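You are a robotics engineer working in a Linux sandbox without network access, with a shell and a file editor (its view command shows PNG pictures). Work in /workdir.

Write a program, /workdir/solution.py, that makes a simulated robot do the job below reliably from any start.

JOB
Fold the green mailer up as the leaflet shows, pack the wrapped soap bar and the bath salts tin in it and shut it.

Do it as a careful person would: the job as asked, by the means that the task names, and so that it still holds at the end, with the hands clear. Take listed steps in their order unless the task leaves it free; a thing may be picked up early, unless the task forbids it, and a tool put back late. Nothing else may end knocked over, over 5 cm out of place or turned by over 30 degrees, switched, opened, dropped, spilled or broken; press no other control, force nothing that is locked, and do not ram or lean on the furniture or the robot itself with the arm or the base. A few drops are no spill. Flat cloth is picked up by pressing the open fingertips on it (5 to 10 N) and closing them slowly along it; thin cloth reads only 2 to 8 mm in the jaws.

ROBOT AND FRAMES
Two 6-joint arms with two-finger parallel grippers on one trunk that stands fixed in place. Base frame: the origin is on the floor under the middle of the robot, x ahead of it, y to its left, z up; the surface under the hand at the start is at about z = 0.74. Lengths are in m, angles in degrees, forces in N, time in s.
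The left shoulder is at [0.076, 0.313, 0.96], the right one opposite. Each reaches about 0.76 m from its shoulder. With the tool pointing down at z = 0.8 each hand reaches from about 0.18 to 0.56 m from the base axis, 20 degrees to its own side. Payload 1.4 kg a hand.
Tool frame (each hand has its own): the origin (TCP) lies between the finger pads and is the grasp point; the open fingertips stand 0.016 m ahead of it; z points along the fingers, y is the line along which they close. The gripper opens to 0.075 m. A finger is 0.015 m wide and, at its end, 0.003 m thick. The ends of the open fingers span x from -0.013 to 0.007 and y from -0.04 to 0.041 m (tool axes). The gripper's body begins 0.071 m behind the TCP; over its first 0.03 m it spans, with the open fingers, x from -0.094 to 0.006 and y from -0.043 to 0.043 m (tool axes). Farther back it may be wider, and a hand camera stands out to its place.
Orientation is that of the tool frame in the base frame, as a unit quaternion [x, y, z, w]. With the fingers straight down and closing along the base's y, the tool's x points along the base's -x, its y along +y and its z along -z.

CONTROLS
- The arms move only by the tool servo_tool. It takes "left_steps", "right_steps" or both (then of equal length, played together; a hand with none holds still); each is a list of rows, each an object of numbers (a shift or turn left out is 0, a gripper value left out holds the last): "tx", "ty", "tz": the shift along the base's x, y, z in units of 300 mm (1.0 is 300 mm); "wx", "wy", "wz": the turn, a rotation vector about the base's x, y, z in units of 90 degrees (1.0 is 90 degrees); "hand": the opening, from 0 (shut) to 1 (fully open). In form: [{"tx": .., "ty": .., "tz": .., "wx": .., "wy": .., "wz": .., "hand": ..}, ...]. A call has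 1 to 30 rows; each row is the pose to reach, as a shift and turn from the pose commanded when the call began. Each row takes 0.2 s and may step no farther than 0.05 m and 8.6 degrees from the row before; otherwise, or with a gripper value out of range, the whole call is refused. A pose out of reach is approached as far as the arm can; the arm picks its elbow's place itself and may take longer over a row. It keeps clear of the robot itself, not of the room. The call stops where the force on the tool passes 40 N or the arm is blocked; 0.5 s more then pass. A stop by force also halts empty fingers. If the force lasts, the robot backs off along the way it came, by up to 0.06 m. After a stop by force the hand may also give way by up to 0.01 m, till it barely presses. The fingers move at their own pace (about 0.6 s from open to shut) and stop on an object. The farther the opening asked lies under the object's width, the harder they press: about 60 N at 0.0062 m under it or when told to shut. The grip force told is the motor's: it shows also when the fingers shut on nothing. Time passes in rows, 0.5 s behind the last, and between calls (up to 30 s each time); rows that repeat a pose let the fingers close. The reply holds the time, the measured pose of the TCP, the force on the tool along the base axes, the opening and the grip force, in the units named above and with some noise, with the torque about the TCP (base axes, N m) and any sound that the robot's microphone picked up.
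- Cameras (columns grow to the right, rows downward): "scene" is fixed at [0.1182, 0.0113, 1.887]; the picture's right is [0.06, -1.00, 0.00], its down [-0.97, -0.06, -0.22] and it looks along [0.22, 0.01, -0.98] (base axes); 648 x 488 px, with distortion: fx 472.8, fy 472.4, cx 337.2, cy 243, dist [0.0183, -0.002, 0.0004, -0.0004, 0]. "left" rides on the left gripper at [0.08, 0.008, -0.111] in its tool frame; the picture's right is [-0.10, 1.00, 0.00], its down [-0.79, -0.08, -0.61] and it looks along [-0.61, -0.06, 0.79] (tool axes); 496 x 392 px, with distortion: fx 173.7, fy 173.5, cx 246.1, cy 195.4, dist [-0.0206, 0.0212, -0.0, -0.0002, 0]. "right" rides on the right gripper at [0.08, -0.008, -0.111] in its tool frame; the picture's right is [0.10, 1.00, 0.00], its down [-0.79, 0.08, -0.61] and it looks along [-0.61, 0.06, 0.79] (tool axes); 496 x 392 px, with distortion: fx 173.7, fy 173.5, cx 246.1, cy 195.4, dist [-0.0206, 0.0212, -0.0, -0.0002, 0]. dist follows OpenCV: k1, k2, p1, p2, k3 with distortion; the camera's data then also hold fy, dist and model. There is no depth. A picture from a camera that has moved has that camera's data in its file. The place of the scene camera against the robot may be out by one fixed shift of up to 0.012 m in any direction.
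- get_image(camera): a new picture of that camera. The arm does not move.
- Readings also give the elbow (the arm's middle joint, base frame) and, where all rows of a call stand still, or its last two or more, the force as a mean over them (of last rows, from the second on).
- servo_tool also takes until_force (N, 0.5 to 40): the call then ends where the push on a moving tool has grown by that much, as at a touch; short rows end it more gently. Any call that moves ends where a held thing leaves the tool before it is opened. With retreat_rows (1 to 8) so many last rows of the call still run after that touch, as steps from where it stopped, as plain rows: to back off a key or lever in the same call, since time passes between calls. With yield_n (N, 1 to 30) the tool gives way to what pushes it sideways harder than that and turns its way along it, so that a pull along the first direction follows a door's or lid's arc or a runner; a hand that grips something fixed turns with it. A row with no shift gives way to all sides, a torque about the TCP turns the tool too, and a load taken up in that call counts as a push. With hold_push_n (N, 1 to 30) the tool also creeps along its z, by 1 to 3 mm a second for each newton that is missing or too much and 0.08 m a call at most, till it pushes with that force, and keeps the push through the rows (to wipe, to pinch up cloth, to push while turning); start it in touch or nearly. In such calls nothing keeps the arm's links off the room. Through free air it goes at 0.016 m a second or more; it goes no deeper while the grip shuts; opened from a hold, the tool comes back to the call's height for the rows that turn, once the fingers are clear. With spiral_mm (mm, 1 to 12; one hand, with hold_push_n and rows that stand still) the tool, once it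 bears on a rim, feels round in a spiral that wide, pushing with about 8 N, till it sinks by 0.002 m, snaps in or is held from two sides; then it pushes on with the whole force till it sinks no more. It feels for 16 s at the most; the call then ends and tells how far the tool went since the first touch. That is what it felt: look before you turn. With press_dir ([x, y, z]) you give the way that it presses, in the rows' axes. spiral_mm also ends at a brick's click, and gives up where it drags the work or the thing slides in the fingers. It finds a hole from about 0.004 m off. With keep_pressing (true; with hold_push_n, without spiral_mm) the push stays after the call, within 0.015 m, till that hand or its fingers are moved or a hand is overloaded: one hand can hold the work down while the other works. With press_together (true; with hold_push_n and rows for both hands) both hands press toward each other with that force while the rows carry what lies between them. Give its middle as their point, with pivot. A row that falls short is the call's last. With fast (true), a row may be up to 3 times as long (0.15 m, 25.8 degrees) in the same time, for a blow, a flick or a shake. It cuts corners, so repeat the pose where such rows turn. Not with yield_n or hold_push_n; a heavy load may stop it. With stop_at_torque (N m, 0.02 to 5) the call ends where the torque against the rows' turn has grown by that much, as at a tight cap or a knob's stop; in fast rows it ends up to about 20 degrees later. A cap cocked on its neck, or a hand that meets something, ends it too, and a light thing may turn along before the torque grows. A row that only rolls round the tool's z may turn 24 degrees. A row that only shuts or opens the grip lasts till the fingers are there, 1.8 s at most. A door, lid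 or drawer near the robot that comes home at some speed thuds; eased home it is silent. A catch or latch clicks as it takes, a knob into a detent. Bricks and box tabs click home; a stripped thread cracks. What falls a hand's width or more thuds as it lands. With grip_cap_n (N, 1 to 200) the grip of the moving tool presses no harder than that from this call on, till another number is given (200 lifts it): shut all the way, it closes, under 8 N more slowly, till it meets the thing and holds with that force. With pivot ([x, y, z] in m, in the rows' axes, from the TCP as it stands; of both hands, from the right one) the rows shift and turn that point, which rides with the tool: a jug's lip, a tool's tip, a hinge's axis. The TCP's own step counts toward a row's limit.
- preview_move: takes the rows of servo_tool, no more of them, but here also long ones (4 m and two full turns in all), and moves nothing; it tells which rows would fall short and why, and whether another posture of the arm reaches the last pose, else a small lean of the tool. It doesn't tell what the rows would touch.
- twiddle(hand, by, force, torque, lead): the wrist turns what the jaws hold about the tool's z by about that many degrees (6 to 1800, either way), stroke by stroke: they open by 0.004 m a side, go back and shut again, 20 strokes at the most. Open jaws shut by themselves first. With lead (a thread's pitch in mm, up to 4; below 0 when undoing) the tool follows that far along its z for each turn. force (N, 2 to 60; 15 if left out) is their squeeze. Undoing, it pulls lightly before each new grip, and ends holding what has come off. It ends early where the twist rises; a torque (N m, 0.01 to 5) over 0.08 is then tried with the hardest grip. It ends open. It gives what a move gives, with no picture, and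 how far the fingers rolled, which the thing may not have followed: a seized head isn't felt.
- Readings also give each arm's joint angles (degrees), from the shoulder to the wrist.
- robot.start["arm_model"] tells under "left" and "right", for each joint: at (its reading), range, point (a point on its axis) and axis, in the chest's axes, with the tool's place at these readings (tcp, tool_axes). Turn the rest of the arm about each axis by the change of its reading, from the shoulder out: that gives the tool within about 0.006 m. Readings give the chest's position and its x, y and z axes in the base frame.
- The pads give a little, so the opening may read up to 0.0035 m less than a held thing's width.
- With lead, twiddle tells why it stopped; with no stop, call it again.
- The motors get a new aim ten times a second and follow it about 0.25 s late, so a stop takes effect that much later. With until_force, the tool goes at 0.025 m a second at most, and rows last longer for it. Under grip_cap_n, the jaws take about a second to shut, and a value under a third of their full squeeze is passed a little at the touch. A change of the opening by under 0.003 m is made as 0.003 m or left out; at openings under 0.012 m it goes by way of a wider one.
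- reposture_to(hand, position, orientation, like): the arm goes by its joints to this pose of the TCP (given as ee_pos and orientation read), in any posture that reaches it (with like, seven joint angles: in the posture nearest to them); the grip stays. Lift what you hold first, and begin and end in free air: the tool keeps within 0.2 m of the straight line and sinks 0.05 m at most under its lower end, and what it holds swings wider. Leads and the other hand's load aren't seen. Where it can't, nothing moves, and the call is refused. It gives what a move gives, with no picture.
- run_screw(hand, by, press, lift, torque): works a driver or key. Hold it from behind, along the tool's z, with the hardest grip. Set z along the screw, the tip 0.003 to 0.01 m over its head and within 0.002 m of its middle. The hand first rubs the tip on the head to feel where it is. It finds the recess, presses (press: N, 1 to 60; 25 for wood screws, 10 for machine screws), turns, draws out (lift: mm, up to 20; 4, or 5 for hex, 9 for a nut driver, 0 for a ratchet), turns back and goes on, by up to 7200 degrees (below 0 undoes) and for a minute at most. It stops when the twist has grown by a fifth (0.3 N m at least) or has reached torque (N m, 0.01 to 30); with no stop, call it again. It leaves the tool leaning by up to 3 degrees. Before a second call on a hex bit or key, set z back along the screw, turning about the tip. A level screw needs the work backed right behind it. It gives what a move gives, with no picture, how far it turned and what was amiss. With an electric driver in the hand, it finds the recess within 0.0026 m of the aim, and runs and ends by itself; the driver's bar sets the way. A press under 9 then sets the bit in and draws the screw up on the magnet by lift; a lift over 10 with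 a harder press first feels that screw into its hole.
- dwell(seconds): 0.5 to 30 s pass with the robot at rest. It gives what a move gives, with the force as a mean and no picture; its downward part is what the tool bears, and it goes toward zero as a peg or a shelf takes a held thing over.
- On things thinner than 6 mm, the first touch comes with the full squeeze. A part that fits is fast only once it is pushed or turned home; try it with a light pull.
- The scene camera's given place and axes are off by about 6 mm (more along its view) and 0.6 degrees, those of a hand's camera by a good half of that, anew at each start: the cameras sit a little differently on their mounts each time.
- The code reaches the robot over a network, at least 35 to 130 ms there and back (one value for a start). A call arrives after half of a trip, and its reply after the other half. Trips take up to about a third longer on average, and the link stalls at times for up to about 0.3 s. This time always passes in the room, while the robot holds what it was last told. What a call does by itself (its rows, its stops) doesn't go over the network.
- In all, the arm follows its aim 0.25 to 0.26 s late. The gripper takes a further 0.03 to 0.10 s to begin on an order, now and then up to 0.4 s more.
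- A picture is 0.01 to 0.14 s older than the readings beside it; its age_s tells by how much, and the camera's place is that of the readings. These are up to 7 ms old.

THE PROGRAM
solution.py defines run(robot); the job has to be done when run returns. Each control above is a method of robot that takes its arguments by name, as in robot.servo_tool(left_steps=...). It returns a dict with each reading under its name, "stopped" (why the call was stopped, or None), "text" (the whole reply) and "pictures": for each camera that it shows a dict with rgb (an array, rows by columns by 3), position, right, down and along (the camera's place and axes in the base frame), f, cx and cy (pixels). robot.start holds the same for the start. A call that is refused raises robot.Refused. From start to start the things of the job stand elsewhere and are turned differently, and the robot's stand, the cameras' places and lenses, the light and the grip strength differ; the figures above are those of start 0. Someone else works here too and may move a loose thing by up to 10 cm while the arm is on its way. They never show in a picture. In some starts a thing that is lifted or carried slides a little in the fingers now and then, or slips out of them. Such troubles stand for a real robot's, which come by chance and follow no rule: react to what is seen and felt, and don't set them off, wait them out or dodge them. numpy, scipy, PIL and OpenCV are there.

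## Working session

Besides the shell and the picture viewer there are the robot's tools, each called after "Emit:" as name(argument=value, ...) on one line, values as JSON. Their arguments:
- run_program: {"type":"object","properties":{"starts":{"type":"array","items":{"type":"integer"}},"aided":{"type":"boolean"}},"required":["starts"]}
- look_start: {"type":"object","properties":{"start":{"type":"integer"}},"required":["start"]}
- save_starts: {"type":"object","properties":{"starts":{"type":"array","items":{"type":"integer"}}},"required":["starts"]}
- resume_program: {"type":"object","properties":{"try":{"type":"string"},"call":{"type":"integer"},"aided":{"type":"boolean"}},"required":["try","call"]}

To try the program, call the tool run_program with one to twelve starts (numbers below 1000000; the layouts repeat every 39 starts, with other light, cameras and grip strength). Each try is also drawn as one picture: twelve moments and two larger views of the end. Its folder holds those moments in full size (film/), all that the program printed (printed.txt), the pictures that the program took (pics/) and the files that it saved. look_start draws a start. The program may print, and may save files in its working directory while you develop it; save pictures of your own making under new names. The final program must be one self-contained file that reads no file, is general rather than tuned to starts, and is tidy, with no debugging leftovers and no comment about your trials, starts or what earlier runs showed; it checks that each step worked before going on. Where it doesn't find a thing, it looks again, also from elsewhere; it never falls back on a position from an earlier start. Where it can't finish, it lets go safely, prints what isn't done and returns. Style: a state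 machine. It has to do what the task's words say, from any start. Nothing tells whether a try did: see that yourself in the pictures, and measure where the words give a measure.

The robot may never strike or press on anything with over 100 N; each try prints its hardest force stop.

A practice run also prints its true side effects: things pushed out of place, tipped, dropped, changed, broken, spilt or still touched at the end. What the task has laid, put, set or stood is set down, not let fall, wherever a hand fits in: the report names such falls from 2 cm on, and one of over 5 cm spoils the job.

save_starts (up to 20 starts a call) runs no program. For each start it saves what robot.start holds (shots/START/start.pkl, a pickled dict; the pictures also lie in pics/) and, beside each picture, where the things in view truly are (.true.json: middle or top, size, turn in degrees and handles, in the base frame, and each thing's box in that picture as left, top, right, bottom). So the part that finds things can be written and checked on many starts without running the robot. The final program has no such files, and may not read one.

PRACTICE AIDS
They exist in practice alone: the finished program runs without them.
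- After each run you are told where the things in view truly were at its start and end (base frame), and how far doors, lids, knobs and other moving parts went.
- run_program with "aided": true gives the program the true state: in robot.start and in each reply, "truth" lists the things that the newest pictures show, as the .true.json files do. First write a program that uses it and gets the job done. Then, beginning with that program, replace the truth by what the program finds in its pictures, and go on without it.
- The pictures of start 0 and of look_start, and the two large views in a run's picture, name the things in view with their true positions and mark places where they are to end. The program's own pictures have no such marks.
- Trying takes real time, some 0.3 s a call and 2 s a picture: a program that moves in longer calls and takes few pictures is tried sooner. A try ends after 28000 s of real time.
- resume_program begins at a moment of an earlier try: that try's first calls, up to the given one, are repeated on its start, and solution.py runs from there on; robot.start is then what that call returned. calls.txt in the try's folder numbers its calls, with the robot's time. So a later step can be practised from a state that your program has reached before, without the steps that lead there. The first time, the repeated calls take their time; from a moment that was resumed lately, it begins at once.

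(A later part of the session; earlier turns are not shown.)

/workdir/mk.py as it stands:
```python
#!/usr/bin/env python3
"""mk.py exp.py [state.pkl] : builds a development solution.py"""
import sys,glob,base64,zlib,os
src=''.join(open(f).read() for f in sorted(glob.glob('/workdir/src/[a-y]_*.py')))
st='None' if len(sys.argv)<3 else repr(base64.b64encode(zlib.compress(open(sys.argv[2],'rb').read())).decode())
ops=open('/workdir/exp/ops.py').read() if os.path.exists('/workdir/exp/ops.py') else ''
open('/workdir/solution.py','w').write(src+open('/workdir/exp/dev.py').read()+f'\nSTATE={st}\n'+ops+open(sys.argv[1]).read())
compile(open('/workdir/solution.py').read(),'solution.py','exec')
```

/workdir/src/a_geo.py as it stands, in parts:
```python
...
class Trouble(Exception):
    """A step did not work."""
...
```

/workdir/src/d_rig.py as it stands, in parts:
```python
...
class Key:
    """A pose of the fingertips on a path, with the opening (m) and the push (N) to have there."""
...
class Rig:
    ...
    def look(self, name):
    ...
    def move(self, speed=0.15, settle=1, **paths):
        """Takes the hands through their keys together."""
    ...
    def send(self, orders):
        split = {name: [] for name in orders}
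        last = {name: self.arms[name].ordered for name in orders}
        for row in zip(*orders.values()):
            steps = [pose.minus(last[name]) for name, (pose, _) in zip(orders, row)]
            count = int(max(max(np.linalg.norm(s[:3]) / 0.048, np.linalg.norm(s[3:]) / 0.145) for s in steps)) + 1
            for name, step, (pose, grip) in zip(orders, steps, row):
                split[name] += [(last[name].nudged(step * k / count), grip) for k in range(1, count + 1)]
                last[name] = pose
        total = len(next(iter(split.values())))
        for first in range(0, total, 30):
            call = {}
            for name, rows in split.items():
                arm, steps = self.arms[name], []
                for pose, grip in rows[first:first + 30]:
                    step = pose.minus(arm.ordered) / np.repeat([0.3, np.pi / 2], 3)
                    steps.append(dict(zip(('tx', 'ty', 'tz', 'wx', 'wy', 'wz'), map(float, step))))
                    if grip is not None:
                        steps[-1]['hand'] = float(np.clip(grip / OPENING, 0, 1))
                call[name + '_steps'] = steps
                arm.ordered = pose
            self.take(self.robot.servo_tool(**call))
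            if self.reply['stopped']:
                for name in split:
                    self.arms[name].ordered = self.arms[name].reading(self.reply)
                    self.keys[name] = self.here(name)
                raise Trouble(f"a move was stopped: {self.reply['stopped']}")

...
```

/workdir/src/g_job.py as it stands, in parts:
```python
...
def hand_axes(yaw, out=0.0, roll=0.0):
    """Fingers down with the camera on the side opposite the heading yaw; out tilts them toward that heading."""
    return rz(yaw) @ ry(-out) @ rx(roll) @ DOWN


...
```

```bash
cd /workdir && cat src/f_see.py exp/dev.py exp/ops.py
```

```text
# ---------------------------------------------------------------- seeing the mailer

GREEN, NOT_GREEN = 0.10, 0.07          # greenness of the board at least, and of the room at most


def outline_matches(view, mailer, reach):
    """Finds the green outline within reach pixels of where the model has it.

    Gives the rim points that were found, their places in the picture and the outward normals there.
    """
    points, ways = mailer.rim()
    uv = view.project(points)
    along = view.project(points + ways * 1e-3) - uv
    normals = along[:, ::-1] * vec(1, -1) / (np.linalg.norm(along, axis=1)[:, None] + 1e-9)
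    mask = mailer.silhouette(view).astype(np.float32)
    outer, inner = sample(mask, np.stack([uv + 3 * normals, uv - 3 * normals]))
    normals[outer > inner] *= -1
    seen = np.flatnonzero((np.abs(outer - inner) > 0.9) & view.inside(uv, 4))
    if not len(seen):
        return seen, uv[seen], normals[seen]
    uv, normals = uv[seen], normals[seen]
    s, k = np.arange(-reach - 3, reach + 3.01, 0.5), 6
    line = uv[:, None] + normals[:, None] * s[None, :, None]
    green, colour = sample(view.green, line), sample(view.colour, line)
    edge = (green[:, :-2 * k] > GREEN) & (green[:, 2 * k:] < NOT_GREEN) & \
        (colour[:, 2 * k:, 1] > 0.8 * colour[:, :-2 * k, 1])
    score = edge * (green[:, k - 2:-k - 2] - green[:, k + 2:-k + 2]) * np.exp(-0.5 * (s[k:-k] / reach) ** 2)
    best, rows = score.argmax(1), np.arange(len(seen))
    found = score[rows, best] > 0.02
    window = colour[rows[:, None], best[:, None] + np.arange(2 * k + 1)]
    step = window[:, 0] - window[:, -1]
    share = np.einsum('nkc,nc->nk', window - window[:, -1:], step) / ((step * step).sum(1)[:, None] + 1e-6)
    offset = s[best] + (np.clip(share, -0.2, 1.2).sum(1) - 0.5) * 0.5
    return seen[found], (uv + normals * offset[:, None])[found], normals[found]


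def search_blank(views):
    """The flat blank's place on the table, from its green shape, and how well that fits (1 is perfect)."""
    cell, x0, y0, size = 0.005, -0.15, -0.7, 280
    X, Y = np.meshgrid(x0 + cell * np.arange(size), y0 + cell * np.arange(size), indexing='ij')
    grid = np.stack([X, Y, np.full_like(X, TABLE)], -1)
    votes, counts = np.zeros((2, size, size), np.float32)
    for view in views:
        uv = view.project(grid)
        green, light = sample(view.green, uv), sample(view.soft[..., 1], uv)
        known = view.inside(uv) & ((green > GREEN) | (light > 0.6 * np.median(view.soft[..., 1])))
        votes += known * np.where(green > GREEN, 1.0, -0.6)
        counts += known
    evidence = (votes / np.maximum(counts, 1)).astype(np.float32)
    best, half = (-1.0,), 68
    for yaw in range(-180, 180, 4):
        shape = np.zeros((2 * half + 1,) * 2, np.float32)
        for outline in OUTLINE.values():
            cells = (outline @ rz(yaw).T)[:, 1::-1] / cell + half
            cv2.fillPoly(shape, [np.round(cells * 16).astype(np.int32)], 1, shift=4)
        pattern = 2 * shape - cv2.dilate(shape, np.ones((9, 9)))
        score = cv2.matchTemplate(evidence, pattern, cv2.TM_CCORR) / shape.sum()
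        i, j = np.unravel_index(score.argmax(), score.shape)
        best = max(best, (float(score[i, j]), x0 + (i + half) * cell, y0 + (j + half) * cell, yaw))
    return Mailer.lying(*best[1:]), best[0]


def locate_camera(view, mailer, reaches=(24, 16, 10, 5, 3, 3)):
    """Fits the view's pose to the mailer.  Gives the weight matrix of that fit, or None for a poor one."""
    prior, x = view.pose, np.zeros(6)
    for reach in reaches:
        chosen, uv, normals = outline_matches(view, mailer, reach)
        points = mailer.rim(chosen)[0]

        def misfit(x):
            return np.r_[((view.project(points, prior.nudged(x)) - uv) * normals).sum(1), x / np.repeat([0.02, 0.1], 3)]

        fit = least_squares(misfit, x, loss='cauchy', f_scale=reach / 5, x_scale=0.01, max_nfev=15)
        x = fit.x
        view.pose = prior.nudged(x)
    if (np.abs(fit.fun[:-6]) < 0.8).sum() < 90:
        view.pose = prior
        return None
    return fit.jac.T @ fit.jac


FINGER_MARK = mm(6.3, 0, 15.2)          # midway between the two places where the fingers look 3 mm thick


def fingertips(views, mount):
    """Where the middle between the open fingertips lies in the camera's axes, or None if they are not made out."""
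    step = 0.25
    Y, Z = np.meshgrid(np.arange(-60, 60, step), np.arange(36, -4, -step))
    uv = views[0].lens(mount.inverse()(np.stack([np.full_like(Y, 6.0), Y, Z], -1) / 1000))
    found = []
    for view in views:
        light, rays = sample(view.colour[..., 1], uv), []
        for side in (-1, 1):
            columns = np.abs(Y[0] - side * 39) < 17
            patch, y = light[:, columns], Y[0, columns]
            around = np.r_[patch[:120, :12].ravel(), patch[:120, -12:].ravel(), patch[:20].ravel()]
            ground, finger = np.median(around), np.percentile(patch[-50:], 15)
            dark = (ground - patch) / max(ground - finger, 1)
            dark = dark * cv2.dilate((dark > 0.5).astype(np.uint8), np.ones((21, 21)))
            widths = dark.sum(1) * step
            thin = np.flatnonzero(widths[:-10] < 3.0)
            if len(thin) and around.std() < 0.25 * (ground - finger):
                row = thin.max()
                band = dark[row:row + 8].sum(0)
                z = np.interp(3.0, widths[row:row + 2], Z[row:row + 2, 0])
                ray = mm(6, band @ y / (band.sum() + 1e-9), z) - mount.t
                rays.append(ray / ray[2])
        if len(rays) == 2:
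            found.append(mount.R.T @ (rays[0] + rays[1]) / 2 * 0.078 / (rays[1][1] - rays[0][1]))
    return np.median(found, axis=0) if len(found) > 1 else None


def calibrate(rig, blank, views):
    """Fits both arms' errors and the blank's place to hand pictures of the flat blank.  Gives the blank."""
    marks = {name: fingertips([v for v in views if v.name == name], rig.arms[name].told_mount) for name in SIDES}
    spread = np.r_[np.radians([1.2, 1.0, 1.0, 1.5, 1.5, 1.5]), [0.004] * 3, np.radians([0.5] * 3), np.radians([0.3] * 4)]
    floor = np.diag(np.r_[[0.0006] * 3, np.radians([0.15] * 3)] ** 2)
    shots = []
    for view in views:
        weight = locate_camera(view, blank)
        if weight is not None:
            whiten = np.linalg.inv(np.linalg.cholesky(np.linalg.inv(weight) * 1.5 + floor))
            shots.append((view, blank.pose.inverse() @ view.pose, whiten))
    if min(sum(view.name == name for view, _, _ in shots) for name in SIDES) < 4:
        raise Trouble('too few good pictures of the blank')

    def unpack(x):
        return blank.pose.nudged(np.r_[x[:2] * 0.03, 0, 0, 0, x[2] * 0.1]), \
            {'left': x[3:19] * spread, 'right': x[19:] * spread}

    def misfit(x):
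        pose, errors = unpack(x)
        out = [x]
        for view, relative, whiten in shots:
            camera = rig.arms[view.name].camera_pose(view.q, view.lag, errors[view.name])
            out.append(whiten @ camera.minus(pose @ relative))
        for name, mark in marks.items():
            if mark is not None:
                out.append((rig.arms[name].mount(errors[name])(mark) - FINGER_MARK) / 0.0004)
        return np.concatenate(out)

    fit = least_squares(misfit, np.zeros(35), loss='soft_l1', f_scale=2.0, max_nfev=25)
    pose, errors = unpack(fit.x)
    for name, arm in rig.arms.items():
        arm.errors = errors[name]
        arm.tip_in_camera = arm.mount(arm.errors).inverse() @ TIP
        rig.keys[name] = rig.here(name)
    for view in views:
        view.pose = rig.arms[view.name].camera_pose(view.q, view.lag)
    note('calibrated', len(shots), 'rms', np.sqrt((fit.fun[35:] ** 2).mean()), marks, fit.x)
    return Mailer(pose)


import pickle, builtins, base64, time, zlib
np.set_printoptions(precision=4, suppress=True, linewidth=220)
def note(*a):
    with open('log.txt','a') as f: builtins.print(*a,file=f)
TNAME={'front wall':'front','back wall':'back','lid':'lid','tuck flap':'tuck'}
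for _s,_n in (('right','R'),('left','L')):
    for _a,_b in (('outer wall','outer'),('wall top','top'),('inner wall','inner'),('front ear','earF'),('back ear','earB'),('lid wing','wing')): TNAME[f'{_s} {_a}']=_b+_n
class Spy:
    """dev: counts calls, keeps the truth"""
    def __init__(s,robot,start=None,n=0): s.r=robot; s.start=start or robot.start; s.n=n; s.truth={}; s.fresh={}; s.Refused=robot.Refused
    def __getattr__(s,k):
        if k.startswith('__') or k=='r': raise AttributeError(k)
        def f(**kw):
            out=getattr(s.r,k)(**kw); s.n+=1
            if k=='servo_tool':
                s.fresh={}
                for l in out['text'].split('\n'):
                    if not l.startswith(('clock','left_','right_','chest','left joints','right joints')): note('   TEXT',s.n,l)
            for t in out.get('truth',[]) if k=='get_image' else []:
                n=t['name'].replace('green mailer ',''); n=TNAME.get(n,n); s.truth[n]=t; s.fresh[n]=t
            return out
        return f
    def __getstate__(s): return {k:v for k,v in s.__dict__.items() if k not in('r','Refused')}
    def __setstate__(s,d): s.__dict__.update(d)
def tstr(T):
    m=T.get('green mailer'); s=f"M {m['centre']} yaw {m['yaw']} tilt {m['tilt']} " if m else ''
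    return s+' '.join(f"{k}={T[k]['now']:.0f}" for k in NAMES if k in T and abs(T[k]['now'])>=0.5)
def tell(job,tag='',cams=('scene',)):
    vs=[job.rig.look(c) for c in cams]; note(f'[{job.rig.robot.n}]',tag,tstr(job.rig.robot.fresh)); return vs
def rep(job,name,tag=''):
    rig=job.rig; e=rig.tip(name).minus(rig.keys[name].pose)
    loc=job.box.pose.inverse()(rig.tip(name).t)*1000 if job.box is not None else ''
    note(f'   [{rig.robot.n}]',tag,name,'tip',np.round(rig.tip(name).t,4),'box',np.round(loc,1),'err',np.round(e[:3]*1000,1),np.round(np.degrees(e[3:]),1),'F',rig.reply[name+'_ft_force'],'w',rig.width(name))
def true_box(job):
    T=job.rig.robot.truth; m=T['green mailer']
    return Mailer.lying(*m['centre'][:2],m['yaw'],{k:T[k]['now'] for k in NAMES[1:] if k in T})
def _enc(o):
    if type(o).__name__ in ('Pose','Arm','Rig','Key','Mailer','Job','Spy','Edge','Thing'):
        return {'__cls__':type(o).__name__,'d':{k:_enc(v) for k,v in (o.__getstate__() if isinstance(o,Spy) else o.__dict__).items() if k not in('start','views')}}
    if isinstance(o,dict): return {k:_enc(v) for k,v in o.items() if k not in('pictures',)}
    if isinstance(o,(list,tuple)): return type(o)(_enc(v) for v in o)
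    return o
def _dec(o):
    if isinstance(o,dict) and '__cls__' in o:
        c=globals()[o['__cls__']]; x=c.__new__(c); x.__dict__.update({k:_dec(v) for k,v in o['d'].items()}); return x
    if isinstance(o,dict): return {k:_dec(v) for k,v in o.items()}
    if isinstance(o,(list,tuple)): return type(o)(_dec(v) for v in o)
    return o
def save(job,tag=''):
    n=job.rig.robot.n; pickle.dump(_enc(job),open(f'state_{n}.pkl','wb')); note(f'SAVED call {n} t={job.rig.reply["clock"]}',tag)
def begin(robot):
    if STATE is None: return Job(Spy(robot))
    job=_dec(pickle.loads(zlib.decompress(base64.b64decode(STATE)))); job.rig.robot.r=robot; job.rig.robot.Refused=robot.Refused; return job
_look=Rig.look
def _look2(self,name):
    v=_look(self,name); n=self.robot.n
    pickle.dump(dict(name=name,rgb=v.rgb,t=v.pose.t,R=v.pose.R,f=v.f,c=v.c,k=v.k,truth=dict(self.robot.fresh),tips={h:(self.tip(h).t,self.tip(h).R,self.width(h)) for h in SIDES},q={h:self.arms[h].q for h in SIDES}),open(f'view_{n:04d}_{name}.pkl','wb'))
    return v
Rig.look=_look2
def run(robot):
    job=begin(robot)
    try: main(job)
    except Exception:
        import traceback; note(traceback.format_exc())
    save(job,'end')
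def true_pose(job):
    T=job.rig.robot.truth; m=T['green mailer']; F=job.rig.robot.fresh
    yaw=m['yaw']
    ax=[(F[k]['pivot'],mm(*p,0)) for k,p in (('outerL',(-90.8,0)),('outerR',(90.8,0))) if k in F]
    if len(ax)==2: yaw=(yaw+yaw+wrap(heading(np.subtract(ax[1][0],ax[0][0]))-yaw))/2
    return Mailer.lying(*m['centre'][:2],yaw).pose
def sync(job,tag='',cams=('scene',)):
    """dev: the box from the truth"""
    vs=tell(job,tag,cams); T=job.rig.robot.truth
    if not hasattr(job,'shift'): job.shift=job.box.pose@true_pose(job).inverse()
    job.box=Mailer(job.shift@true_pose(job),{k:T[k]['now'] for k in NAMES[1:] if k in T}); return vs
HAND={-1:'left',1:'right'}
def axes(b,z,x): return b.pose.R@aim(z,x)
def span(p1,p2,toward,camera,extra=0,**kw):
    y=unit(p2-p1); z=unit(toward-y*(y@toward)); x=np.cross(y,z)
    if x@camera<0: x=-x
    return Key((p1+p2)/2,aim(z,x),max(0,np.linalg.norm(p2-p1)+extra),**kw)
def drag(job,goal,force=8):
    rig=job.rig; b=job.box
    step=goal@b.pose.inverse(); d=goal.minus(b.pose)
    paths={}
    for s,name in HAND.items():
        R=hand_axes(s*25,15); p=b.pose.t+vec(-0.02,-s*0.085,CARD/2); local=b.pose.inverse()(p)
        pts=[b.pose.nudged(d*k/6)(local) for k in range(7)]
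        fr=0.4*force*unit(pts[-1]-pts[0])
        paths[name]=([Key(p+0.04*UP,R,0)],[Key(p,R,speed=0.06),Key(p,R,push=-force*UP)]+[Key(q,R,push=fr-force*UP,speed=0.06) for q in pts[1:]]+[Key(pts[-1],R,push=-force*UP),Key(pts[-1],R),Key(pts[-1]+0.04*UP,R)])
    rig.move(**{n:p[0]+p[1][:2] for n,p in paths.items()}); rep(job,'left'); rep(job,'right')
    rig.move(**{n:p[1][2:-3] for n,p in paths.items()}); rep(job,'left'); rep(job,'right'); tell(job,'dragging')
    rig.move(**{n:p[1][-3:] for n,p in paths.items()})
def pin(job,s,x=25,y=5,back=0,force=15,R=None):
    b=job.box; R=b.pose.R@rx(back)@aim((-s*sin(38),0,-cos(38)),(s,0,0)) if R is None else R; p=b.at(s*x,y,3)
    job.rig.move(**{HAND[s]:[Key(p+0.12*UP,R,0),Key(p+0.02*UP,R),Key(p,R,speed=0.05),Key(p,R,push=-force*UP,wait=1)]})
def unpin(job,s,away=(0,0,0.1)):
    k=job.rig.keys[HAND[s]]
    job.rig.move(**{HAND[s]:[Key(k.pose.t,k.pose.R),Key(k.pose.t+away,k.pose.R)]})
def tip_up(job,name,panel,edge,camera,angle=50,N=6,pitch=0):
    """friction lift of the panel's edge point (mm, flat coordinates)"""
    rig=job.rig; b=job.box; _,point,axis,_=PANELS[panel]
    out=np.cross(UP,vec(*axis,0))      # flat direction from the crease to the edge
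    R=axes(b,out*sin(15)-UP*cos(15)-np.tan(np.radians(pitch))*vec(*camera),camera); e=vec(*edge,0)
    def key(a,gap,push,down,lift=0,speed=0.02):
        m=b.folded(**{panel:a}); return Key(m.at(*e,panel)+b.way(*out)*gap/1000+lift*UP,R,0,push=-push*m.way(*out,panel)-down*UP,speed=speed)
    rig.move(**{name:[key(0,11,0,0,0.09,None),key(0,11,0,0,0.015,None)]})
    rig.move(**{name:[key(0,11,0,0,speed=0.04),key(0,11,0,3),key(0,2,2,3),key(0,2,N,2)]+[key(a,2,N,0) for a in range(5,angle+1,5)]})
    tell(job,'tip_up '+panel,(name,))
    rig.move(**{name:[key(angle,2,0,0),key(angle,45,0,0,speed=0.08)]})
```

```bash
cd /workdir && cat exp/e13.py exp/e14.py exp/e15.py; cat tmp/base.py tmp/mont.py tmp/tr.py; cat shots/8/pics/*scene*.true.json | head -c 5000
```

```text
def main(job):
    rig=job.rig; sync(job)
    for f in (8,5):
        drag(job,Mailer.lying(0.35,0,-90).pose,f); sync(job,'dragged'); note(job.box.pose.t,job.box.yaw)
    job.park(); sync(job); save(job)
    b=job.box
    pin(job,1,30,180,R=hand_axes(30,25)); rep(job,'right')
    tip_up(job,'left','wingL',(-135.5,185),(0,-1,0),45,pitch=15); tell(job,'released',('left','scene'))
    unpin(job,1,(0,0,0.04)); pin(job,1,25,-20,15,18); sync(job); b=job.box; save(job)
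    R=b.pose.R@rz(20)@aim((sin(58),0,-cos(58)),(0,-1,0))
    def arc(a,y=136,x=-66): return Key(b.folded(back=a).at(x,y,-4,'back'),R,0)
    rig.move(left=[Key(b.at(-155,170,25),R,0),Key(b.at(-155,170,3),R,speed=0.05),Key(b.at(-110,175,3),R,speed=0.05),Key(b.at(-66,175,8),R,speed=0.04)]); tell(job,'under',('left','scene')); rep(job,'left')
    rig.move(speed=0.05,left=[arc(15,160),arc(25,136)]); tell(job,25,('left','scene')); rep(job,'left')
    a0=25
    for a1 in (55,90,115):
        rig.move(speed=0.06,left=[arc(a) for a in range(a0,a1+1,5)]); a0=a1; tell(job,a1,('left','scene')); rep(job,'left')
    save(job)
    unpin(job,1,(-0.06,-0.15,0.08)); tell(job,'unpinned',('left','scene'))
    for a1 in (145,170):
        rig.move(speed=0.06,left=[arc(a) for a in range(a0,a1+1,5)]); a0=a1; tell(job,a1,('left','scene')); rep(job,'left')
    rig.move(speed=0.1,left=[arc(a) for a in range(170,54,-5)]+[arc(55,136,-170)]); tell(job,'released',('left','scene'))
def main(job):
    rig=job.rig; sgn=1
    for force,speed,out,w,rot in ((8,0.06,0,0,0),(8,0.015,0,0,0),(8,0.15,0,0,0),(16,0.06,0,0,0),(3,0.06,0,0,0),(8,0.06,0,0.05,0),(8,0.06,20,0,0),(8,0.06,-10,0,0),(8,0.06,0,0,1),(8,0.06,0,0,1)):
        sync(job); b=job.box; d0=vec(sgn*0.05,0,0); sgn=-sgn
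        P={}
        for s,name in HAND.items():
            d=d0*(s if rot else 1)
            R=hand_axes(s*45,out); p=b.at(s*180,0,1); fr=0.5*force*unit(d)
            P[name]=[[Key(p+0.02*UP,R,w),Key(p,R,speed=0.06),Key(p,R,push=-force*UP)]]+[[Key(p+d*k/2,R,push=fr-force*UP,speed=speed)] for k in (1,2)]+[[Key(p+d,R,push=-force*UP),Key(p+d,R),Key(p+d+0.02*UP,R)]]
        note('force',force,'speed',speed,'out',out,'w',w,'rot',rot)
        for i in range(4):
            rig.move(**{n:p[i] for n,p in P.items()})
            if i==3: break
            rig.look('scene'); T=rig.robot.truth
            note('   ',(rig.tip('left').t*1000).round(1),(rig.tip('right').t*1000).round(1),T['innerL']['centre'][0],T['innerR']['centre'][0],T['green mailer']['centre'],T['green mailer']['yaw'],rig.reply['left_ft_force'],rig.reply['right_ft_force'])
    note(rig.robot.servo_tool(left_steps=[dict(tx=-0.1*k) for k in range(1,9)])['text'])
import re
def main(job):
    rig=job.rig; arm=rig.arms['left']; out=[]
    def prev(poses):
        rows=[]
        for p in poses:
            st=(p@TIP.inverse()).minus(arm.ordered)/np.repeat([0.3,np.pi/2],3)
            rows.append(dict(zip(('tx','ty','tz','wx','wy','wz'),map(float,st))))
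        return rig.robot.preview_move(left_steps=rows)['text']
    for z in (0.745,0.80,0.87,0.94):
      for yaw in (30,0,-30,-60,-90,-120):
        line=[]
        for tilt in (-15,0,10,20,30,45,60,75):
            R=hand_axes(yaw,tilt); xs=np.arange(0.44,0.145,-0.01)[:29]
            if tilt<0: xs=xs-0.08
            if tilt>25: xs=xs+0.08
            t=prev([Pose((xs[0],0.08,z+0.05),R)]+[Pose((x,0.08,z),R) for x in xs])
            m=re.search(r'\(row (\d+): ([^;]*); short by ([\d.]+) m',t)
            if m and 'body' in m[2] and int(m[1])>2: x=xs[int(m[1])-2]+float(m[3]); line.append(f'{x:.3f}'); out.append((x,z,yaw,tilt))
            else: line.append('  ?  ' if m else ' free')
        note(z,yaw,*line)
    pickle.dump(out,open('limits.pkl','wb'))
import pickle,glob,sys,json
exec(''.join(open(f).read() for f in sorted(glob.glob('/workdir/src/[a-y]_*.py'))))
np.set_printoptions(precision=3,suppress=True,linewidth=200)
note=print
def loadview(f):
    d=pickle.load(open(f,'rb'))
    v=View(dict(rgb=d['rgb'],position=d['t'],right=d['R'][:,0],down=d['R'][:,1],along=d['R'][:,2],f=d['f'][0],fy=d['f'][1],cx=d['c'][0],cy=d['c'][1],dist=d['k']),d['name']); v.d=d
    if 'q' in d and d['name']!='scene': v.q=d['q'][d['name']]
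    return v
def startof(s): return pickle.load(open(f'/workdir/shots/{s}/start.pkl','rb'))
import sys,cv2,numpy as np,glob,os
# mont.py out cols scale files...
out,cols,sc=sys.argv[1],int(sys.argv[2]),float(sys.argv[3]); fs=sys.argv[4:]
ims=[]
for f in fs:
    crop=None
    if ':' in f: f,c=f.split(':'); crop=list(map(int,c.split(',')))
    im=cv2.imread(f)
    if crop: im=im[crop[1]:crop[3],crop[0]:crop[2]]
    im=cv2.resize(im,None,fx=sc,fy=sc,interpolation=cv2.INTER_CUBIC if sc>1 else cv2.INTER_AREA)
    cv2.putText(im,os.path.basename(f)[:-4],(4,16),0,0.5,(0,0,255),1); ims.append(im)
H=max(i.shape[0] for i in ims); W=max(i.shape[1] for i in ims)
ims=[cv2.copyMakeBorder(i,0,H-i.shape[0],0,W-i.shape[1],0) for i in ims]
while len(ims)%cols: ims.append(np.zeros_like(ims[0]))
cv2.imwrite(out,np.vstack([np.hstack(ims[i:i+cols]) for i in range(0,len(ims),cols)]))
import json,pickle,numpy as np
def truth(s):
    T={}
    for c in ['scene','left','right']:
        for t in json.load(open(f'shots/{s}/pics/000_{c}.true.json'))['things']:
            T.setdefault(t['name'],t)
    return T
if __name__=='__main__':
  for s in range(39):
    T=truth(s); d=pickle.load(open(f'shots/{s}/start.pkl','rb'))
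    m=T['green mailer']; so=T.get('wrapped soap bar',{}); ti=T.get('bath salts tin',{})
    p=d['pictures']['scene']
    print(s,m['centre'],m['size'],m['yaw'],'soap',so.get('centre'),so.get('size'),so.get('yaw'),'tin',ti.get('centre'),ti.get('size'),'cam',np.round(p['position'],2),p['f'],p['rgb'].shape[:2])
  names=set()
  for s in range(39): names|=set(truth(s))
  print(names)
{"time_s": 0.0, "things": [{"name": "green mailer", "centre": [0.437, -0.01, 0.741], "size": [0.181, 0.112, 0.002], "yaw": -93.0, "tilt": 0, "foot_top_z": [0.74, 0.742], "box": [273, 210, 354, 276]}, {"name": "wrapped soap bar", "centre": [0.572, 0.149, 0.749], "size": [0.07, 0.046, 0.018], "yaw": -123.0, "tilt": 0, "foot_top_z": [0.74, 0.758], "box": [263, 160, 292, 190]}, {"name": "green mailer inside", "top": [0.441, -0.011, 0.742], "size": [0.142, 0.086], "yaw": -93.0}, {"name": "bath salts tin", "centre": [0.582, -0.338, 0.749], "size": [0.051, 0.051, 0.018], "yaw": 94.0, "tilt": 0, "foot_top_z": [0.74, 0.758], "box": [442, 226, 462, 246]}, {"name": "green mailer left inner wall", "centre": [0.447, 0.178, 0.741], "handles": [[0.448, 0.2, 0.741]], "moves": "turns", "axis": [1.0, -0.05, 0.0], "pivot": [0.445, 0.147, 0.741], "now": 0.0, "shut_open": [90.0, 0.0], "box": [229, 193, 268, 237]}, {"name": "green mailer left wall top", "centre": [0.445, 0.145, 0.741], "moves": "turns", "axis": [1.0, -0.05, 0.0], "pivot": [0.445, 0.142, 0.741], "now": 0.0, "shut_open": [90.0, 0.0], "box": [250, 201, 269, 237]}, {"name": "green mailer right inner wall", "centre": [0.428, -0.198, 0.741], "handles": [[0.427, -0.221, 0.741]], "moves": "turns", "axis": [-1.0, 0.05, 0.0], "pivot": [0.429, -0.168, 0.741], "now": 0.0, "shut_open": [90.0, 0.0], "box": [361, 249, 398, 295]}, {"name": "green mailer left front ear",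 "centre": [0.358, 0.107, 0.741], "handles": [[0.363, 0.126, 0.741]], "moves": "turns", "axis": [1.0, -0.05, 0.0], "pivot": [0.354, 0.082, 0.741], "now": -0.0, "shut_open": [90.0, 0.0], "box": [248, 241, 273, 269]}, {"name": "green mailer left outer wall", "centre": [0.443, 0.111, 0.741], "moves": "turns", "axis": [1.0, -0.05, 0.0], "pivot": [0.442, 0.08, 0.741], "now": -0.0, "shut_open": [90.0, 0.0], "box": [251, 201, 291, 248]}, {"name": "green mailer right wall top", "centre": [0.43, -0.165, 0.741], "moves": "turns", "axis": [-1.0, 0.05, 0.0], "pivot": [0.43, -0.163, 0.741], "now": 0.0, "shut_open": [90.0, 0.0], "box": [360, 248, 378, 286]}]}
```

View /workdir/tmp/leaf.png

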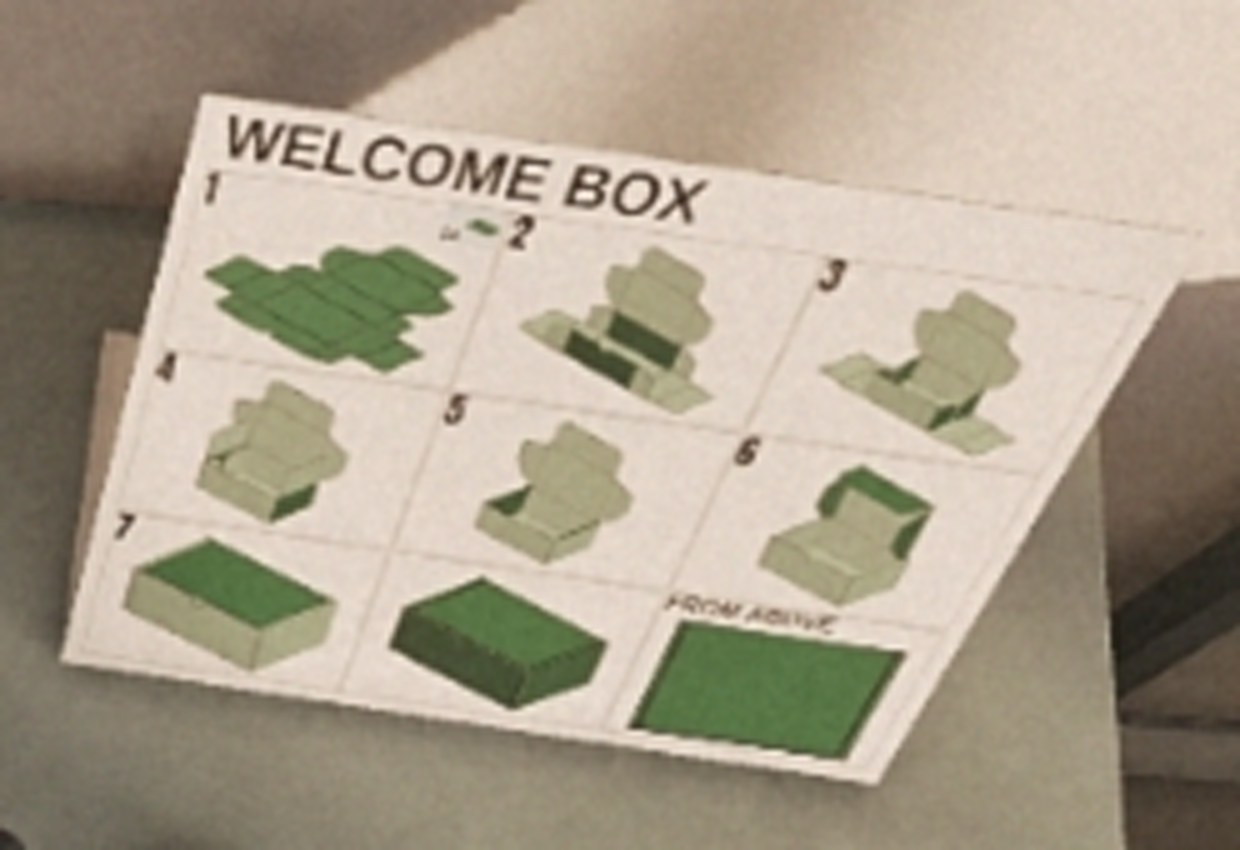

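```bash
cd /workdir && ls runs/017_start8 runs/017_start8/pics | head -80; cat runs/017_start8/log.txt | cut -c1-200
```

```text
runs/017_start8:
calls.txt
film
film.png
log.txt
pics
printed.txt
solution.py
state_49.pkl
state_50.pkl
view_0037_scene.pkl
view_0040_scene.pkl
view_0042_scene.pkl
view_0045_scene.pkl
view_0047_scene.pkl
view_0049_scene.pkl

runs/017_start8/pics:
044_scene.json
044_scene.png
045_scene.json
045_scene.png
049_scene.json
049_scene.png
051_scene.json
051_scene.png
054_scene.json
054_scene.png
056_scene.json
056_scene.png
058_scene.json
058_scene.png
[37]  M [0.437, -0.01, 0.741] yaw -93.0 tilt 0 
   [38]  left tip [0.4094 0.0686 0.7414] box [-85.3 -29.5   0.4] err [-3.6  2.2 -0.6] [0.5 0.6 0. ] F [-0.4, 0.6, 11.2] w 0.0
   [38]  right tip [ 0.4091 -0.1051  0.7413] box [ 88.  -17.9   0.3] err [-3.9 -1.5 -0.7] [-0.2  0.8  0.3] F [-0.8, -0.9, 11.1] w 0.0
   [39]  left tip [0.3262 0.0869 0.7422] box [ -97.9 -113.8    1.2] err [1.9 3.5 0.2] [ 0.5 -0.4  0.3] F [5.1, -0.8, 6.6] w 0.0
   [39]  right tip [ 0.3368 -0.0894  0.7432] box [ 77.2 -91.1   2.2] err [ 1.  -3.2  1.2] [-0.4 -0.  -0. ] F [5.8, 0.4, 6.7] w 0.0
[40] dragging M [0.378, -0.001, 0.741] yaw -93.0 tilt 0 
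[42] dragged M [0.377, -0.001, 0.741] yaw -93.0 tilt 0 
[ 0.3732 -0.0085  0.741 ] -93.91532943680726
   [43]  left tip [0.3495 0.0792 0.7427] box [-85.9 -29.6   1.7] err [-3.7  2.7  0.7] [0.5 0.5 0. ] F [-2.4, 1.3, 9.7] w 0.0
   [43]  right tip [ 0.3497 -0.096   0.743 ] box [ 88.8 -17.4   2. ] err [-3.4 -2.4  1. ] [-0.6  0.5  0. ] F [-2.0, 0.7, 7.7] w 0.0
   [44]  left tip [0.3308 0.0825 0.7432] box [-88.  -48.5   2.2] err [ 6.6 -0.9  1.2] [-0.4 -1.1  0.3] F [4.7, -1.2, 4.1] w 0.0
   [44]  right tip [ 0.3406 -0.0901  0.7438] box [ 83.6 -26.9   2.8] err [ 4.8 -4.   1.8] [-0.5 -0.8  0.1] F [5.9, -0.5, 4.7] w 0.0
[45] dragging M [0.37, 0.002, 0.741] yaw -92.0 tilt 0 
[47] dragged M [0.369, 0.003, 0.741] yaw -92.0 tilt 0 
[ 0.3653 -0.0044  0.741 ] -93.25740248771756
[49]  M [0.369, 0.003, 0.741] yaw -92.0 tilt 0 
SAVED call 49 t=63.6 
   [50]  right tip [ 0.5362 -0.0471  0.737 ] box [ 32.9 173.1  -4. ] err [-7.1 -2.5 -7. ] [-0.7  1.4  0.2] F [-2.5, -2.1, 16.8] w 0.0
Traceback (most recent call last):
  File "solution.py", line 745, in run
    try: main(job)
         ~~~~^^^^^
  File "solution.py", line 804, in main
    tip_up(job,'left','wingL',(-135.5,185),(0,-1,0),45,pitch=15); tell(job,'released',('left','scene'))
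    ~~~~~~^^^^^^^^^^^^^^^^^^^^^^^^^^^^^^^^^^^^^^^^^^^^^^^^^^^^^^
  File "solution.py", line 793, in tip_up
    rig.move(**{name:[key(0,11,0,0,0.09,None),key(0,11,0,0,0.015,None)]})
    ~~~~~~~~^^^^^^^^^^^^^^^^^^^^^^^^^^^^^^^^^^^^^^^^^^^^^^^^^^^^^^^^^^^^^
  File "solution.py", line 353, in move
    orders = {name: self.orders(name, r + r[-1:] * settle) for name, r in rows.items()}
                    ~~~~~~~~~~~^^^^^^^^^^^^^^^^^^^^^^^^^^^
  File "solution.py", line 341, in orders
    raise Trouble(f'the {name} hand cannot reach {np.round(pose.t, 3)}')
<run_path>.Trouble: the left hand cannot reach [0.558 0.131 0.831]

SAVED call 50 t=69.6 end
```

View /workdir/start0/pics/000_scene.png

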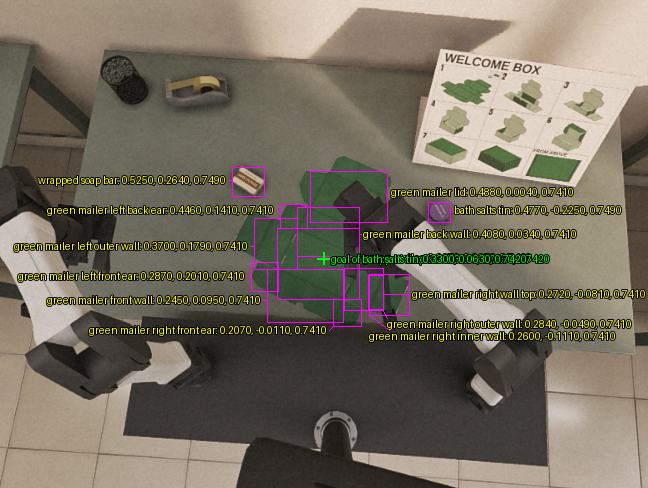

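```bash
cd /workdir && ls runs/013_start8/film runs/013_start8/pics runs/012_start8/pics | head -120; cat tmp/geo.py | head -60
```

```text
runs/012_start8/pics:
044_scene.json
044_scene.png
049_left.json
049_left.png
053_left.json
053_left.png
055_left.json
055_left.png
057_left.json
057_left.png
061_left.json
061_left.png
064_left.json
064_left.png
067_left.json
067_left.png
069_left.json
069_left.png
072_left.json
072_left.png
076_left.json
076_left.png
078_left.json
078_left.png
081_left.json
081_left.png
084_left.json
084_left.png
088_left.json
088_left.png
090_left.json
090_left.png
092_left.json
092_left.png
096_left.json
096_left.png
099_left.json
099_left.png
102_left.json
102_left.png
104_left.json
104_left.png
107_left.json
107_left.png
111_left.json
111_left.png
113_left.json
113_left.png
115_left.json
115_left.png
119_left.json
119_left.png
123_left.json
123_left.png
125_left.json
125_left.png
127_left.json
127_left.png
131_left.json
131_left.png
134_left.json
134_left.png
136_left.json
136_left.png
139_left.json
139_left.png
142_left.json
142_left.png
145_left.json
145_left.png
148_left.json
148_left.png
150_left.json
150_left.png
153_left.json
153_left.png
157_left.json
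157_left.png
159_left.json
159_left.png
161_left.json
161_left.png
165_left.json
165_left.png
168_left.json
168_left.png
170_left.json
170_left.png
172_left.json
172_left.png
176_left.json
176_left.png
179_left.json
179_left.png
181_left.json
181_left.png
183_left.json
183_left.png
187_left.json
187_left.png
190_left.json
190_left.png
192_left.json
192_left.png
194_left.json
194_left.png
198_left.json
198_left.png
201_left.json
201_left.png
203_left.json
203_left.png
205_left.json
205_left.png
209_left.json
209_left.png
212_left.json
212_left.png
214_left.json
import sys; sys.path.insert(0,'tmp')
from tr import *
from collections import defaultdict
acc=defaultdict(list)
for s in range(39):
    T=truth(s); m=T['green mailer']; c=np.array(m['centre'])
    a=np.radians(m['yaw']); 
    ex=np.array([np.cos(a),np.sin(a),0]); ey=np.array([-np.sin(a),np.cos(a),0]); R=np.array([ex,ey,[0,0,1]])
    for n,t in T.items():
        if n.startswith('green mailer '):
            for k in ['centre','pivot','top']:
                if k in t: acc[n,k].append(R@(np.array(t[k])-c))
            if 'handles' in t: acc[n,'handle'].append(R@(np.array(t['handles'][0])-c))
            if 'axis' in t: acc[n,'axis'].append(R@np.array(t['axis'])/1000)
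            if 'now' in t: acc[n,'now'].append(np.array([t['now'],*t['shut_open']])/1000)
for k in sorted(acc): print(k,np.round(np.mean(acc[k],0)*1000,1),np.round(np.std(acc[k],0)*1000,1),len(acc[k]))
for s in range(39):
    T=truth(s)
    print(s,[ {k:v for k,v in T[n].items() if k in('centre','size','yaw')} for n in ['leaflet','pen pot'] if n in T])
```

View /workdir/runs/013_start8/film.png

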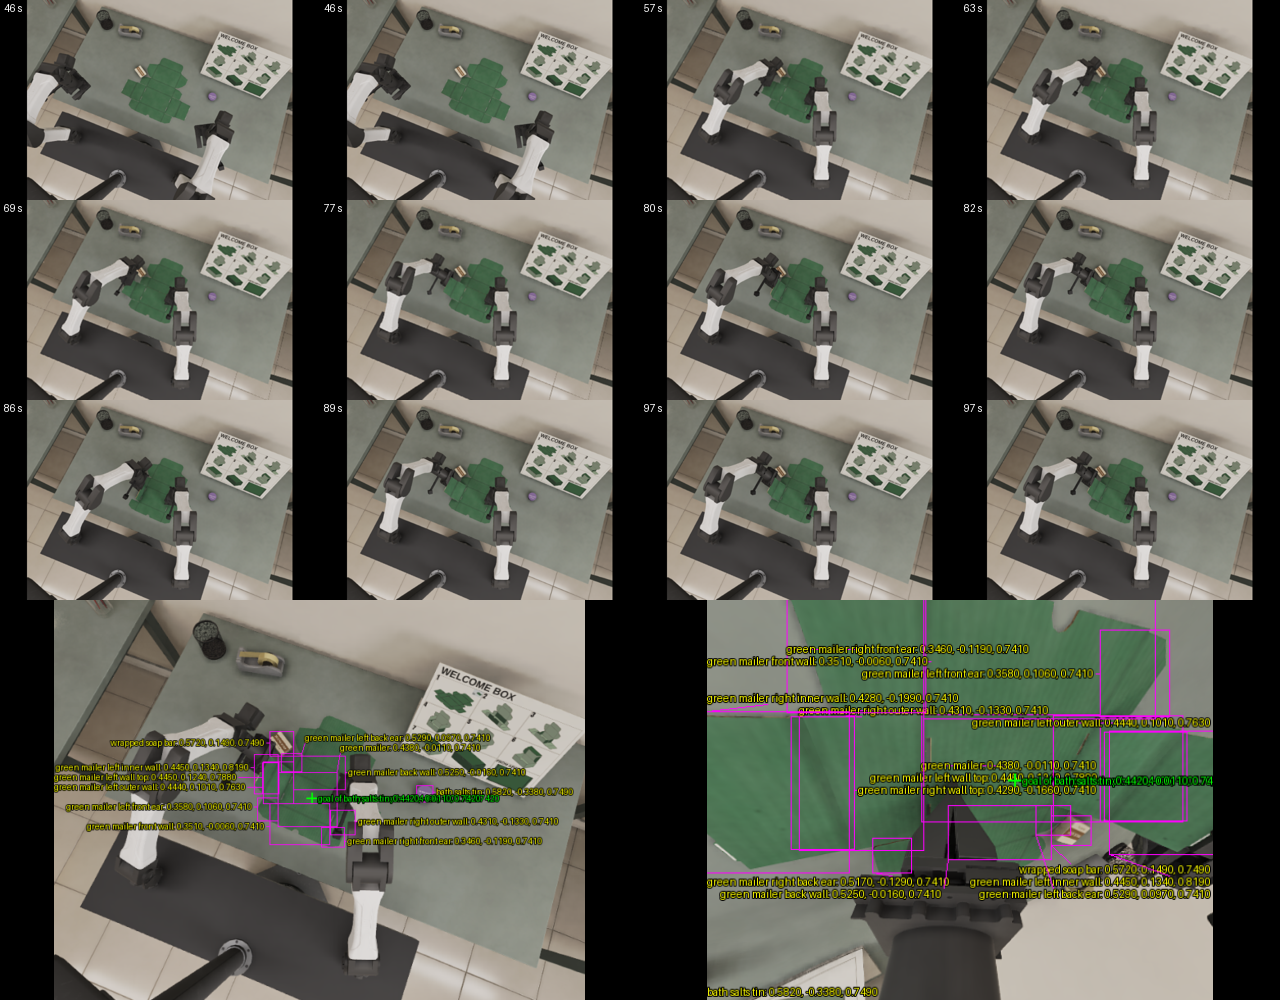

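```bash
cd /workdir && python3 - <<'E'
import re
s=open('src/d_rig.py').read()
s=s.replace("""            if self.reply['stopped']:
                for name in split:""","""            short = 'out of reach' in self.reply['text']
            if self.reply['stopped'] or short:
                for name in split:""").replace("""raise Trouble(f"a move was stopped: {self.reply['stopped']}")""","""raise Trouble(f"a move was stopped: {self.reply['stopped'] or 'out of reach'}")""")
open('src/d_rig.py','w').write(s)
E
cat > exp/e16.py <<'E'
def main(job):
    rig=job.rig
    rig.move(right=Key((0.33,-0.075,0.86),hand_axes(90,25),0.075),left=Key((0.33,0.16,0.86),hand_axes(0),0))
    for yaw in (0,-45,-90,-130,40):
        for g in (0,0.075):
            rig.move(left=Key((0.33,0.07,0.85),hand_axes(yaw),g,wait=4)); rig.look('right')
E
./mk.py exp/e16.py runs/017_start8/state_49.pkl
```

```text
(no output)
```

Emit:
resume_program(try="017_start8", call=49, aided=true)

```text
start 8: the program ran to its end; ended at 77 s after 10 calls; force stops 0; side effects: none; picture: runs/022_start8/film.png
truly, at the start (base frame, m): green mailer middle [0.437, -0.01, 0.741], turned -93.0 degrees; wrapped soap bar middle [0.572, 0.149, 0.749], turned -123.0 degrees; green mailer inside top [0.441, -0.011, 0.742], turned -93.0 degrees; bath salts tin middle [0.582, -0.338, 0.749], turned 94.0 degrees; green mailer left inner wall middle [0.447, 0.178, 0.741], turned to 0.0 degrees (shut 90.0, open 0.0); green mailer left wall top middle [0.445, 0.145, 0.741], turned to 0.0 degrees (shut 90.0, open 0.0); green mailer right inner wall middle [0.428, -0.198, 0.741], turned to 0.0 degrees (shut 90.0, open 0.0); green mailer left front ear middle [0.358, 0.107, 0.741], turned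 to -0.0 degrees (shut 90.0, open 0.0); green mailer left outer wall middle [0.443, 0.111, 0.741], turned to -0.0 degrees (shut 90.0, open 0.0); green mailer right wall top middle [0.43, -0.165, 0.741], turned to 0.0 degrees (shut 90.0, open 0.0)
truly, at the end (base frame, m): green mailer middle [0.369, 0.003, 0.741], turned -92.0 degrees; wrapped soap bar middle [0.559, 0.167, 0.749], turned -153.0 degrees; green mailer inside top [0.373, 0.002, 0.742], turned -92.0 degrees; bath salts tin middle [0.582, -0.338, 0.749], turned 94.0 degrees; green mailer left front ear middle [0.289, 0.119, 0.741], turned to 0.0 degrees (shut 90.0, open 0.0); green mailer left outer wall middle [0.374, 0.124, 0.741], turned to 0.0 degrees (shut 90.0, open 0.0); green mailer right outer wall middle [0.364, -0.119, 0.741], turned to -0.0 degrees (shut 90.0, open 0.0); green mailer right front ear middle [0.279, -0.107, 0.741], turned to 0.0 degrees (shut 90.0, open 0.0); green mailer front wall middle [0.283, 0.006, 0.741], turned to 0.0 degrees (shut 90.0, open 0.0); green mailer left wall top middle [0.376, 0.158, 0.741], turned to 0.0 degrees (shut 90.0, open 0.0); green mailer right wall top middle [0.363, -0.153, 0.741], turned to 0.0 degrees (shut 90.0, open 0.0); green mailer left inner wall middle [0.377, 0.19, 0.741], turned to 0.0 degrees (shut 90.0, open 0.0); green mailer right inner wall middle [0.361, -0.185, 0.741], turned to 0.0 degrees (shut 90.0, open 0.0); green mailer right back ear middle [0.45, -0.114, 0.741], turned to 0.0 degrees (shut 90.0, open 0.0); green mailer left back ear middle [0.459, 0.112, 0.741], turned to 0.0 degrees (shut 90.0, open 0.0); green mailer back wall middle [0.456, -0.001, 0.741], turned to -0.0 degrees (shut 90.0, open 0.0)
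truly, parts that move: green mailer left inner wall turns from 90 (shut) to 0 (open) degrees: 0 at the start, 0 to 0 on the way, 0 at the end; green mailer left wall top turns from 90 (shut) to 0 (open) degrees: 0 at the start, 0 to 0 on the way, 0 at the end; green mailer right inner wall turns from 90 (shut) to 0 (open) degrees: 0 at the start, 0 to 0 on the way, 0 at the end; green mailer left front ear turns from 90 (shut) to 0 (open) degrees: -0 at the start, -0 to -0 on the way, 0 at the end; green mailer left outer wall turns from 90 (shut) to 0 (open) degrees: -0 at the start, -0 to -0 on the way, 0 at the end; green mailer right wall top turns from 90 (shut) to 0 (open) degrees: 0 at the start, 0 to 0 on the way, 0 at the end; green mailer right front ear turns from 90 (shut) to 0 (open) degrees: 0 at the start, 0 to 0 on the way, 0 at the end; green mailer right outer wall turns from 90 (shut) to 0 (open) degrees: -0 at the start, -0 to -0 on the way, -0 at the end
```

```bash
cd /workdir && ./lg; ls runs/022_start8/pics; python3 tmp/mont.py tmp/m.png 3 1 $(ls runs/022_start8/pics/*right.png)
```

```text
== /workdir/runs/022_start8
   TEXT 59 left hand out of reach, approached as far as the arm can: row 2 (row 2: the arm would meet the other arm; short by 0.0 m and 5.0 degrees)
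Traceback (most recent call last):
  File "solution.py", line 751, in run
    try: main(job)
         ~~~~^^^^^
  File "solution.py", line 808, in main
    rig.move(left=Key((0.33,0.07,0.85),hand_axes(yaw),g,wait=4)); rig.look('right')
    ~~~~~~~~^^^^^^^^^^^^^^^^^^^^^^^^^^^^^^^^^^^^^^^^^^^^^^^^^^^^
  File "solution.py", line 361, in move
    self.send(orders)
    ~~~~~~~~~^^^^^^^^
  File "solution.py", line 390, in send
    raise Trouble(f"a move was stopped: {self.reply['stopped'] or 'out of reach'}")
<run_path>.Trouble: a move was stopped: out of reach

SAVED call 59 t=77.3 end
061_scene.json
061_scene.png
065_right.json
065_right.png
067_right.json
067_right.png
069_right.json
069_right.png
072_right.json
072_right.png
```

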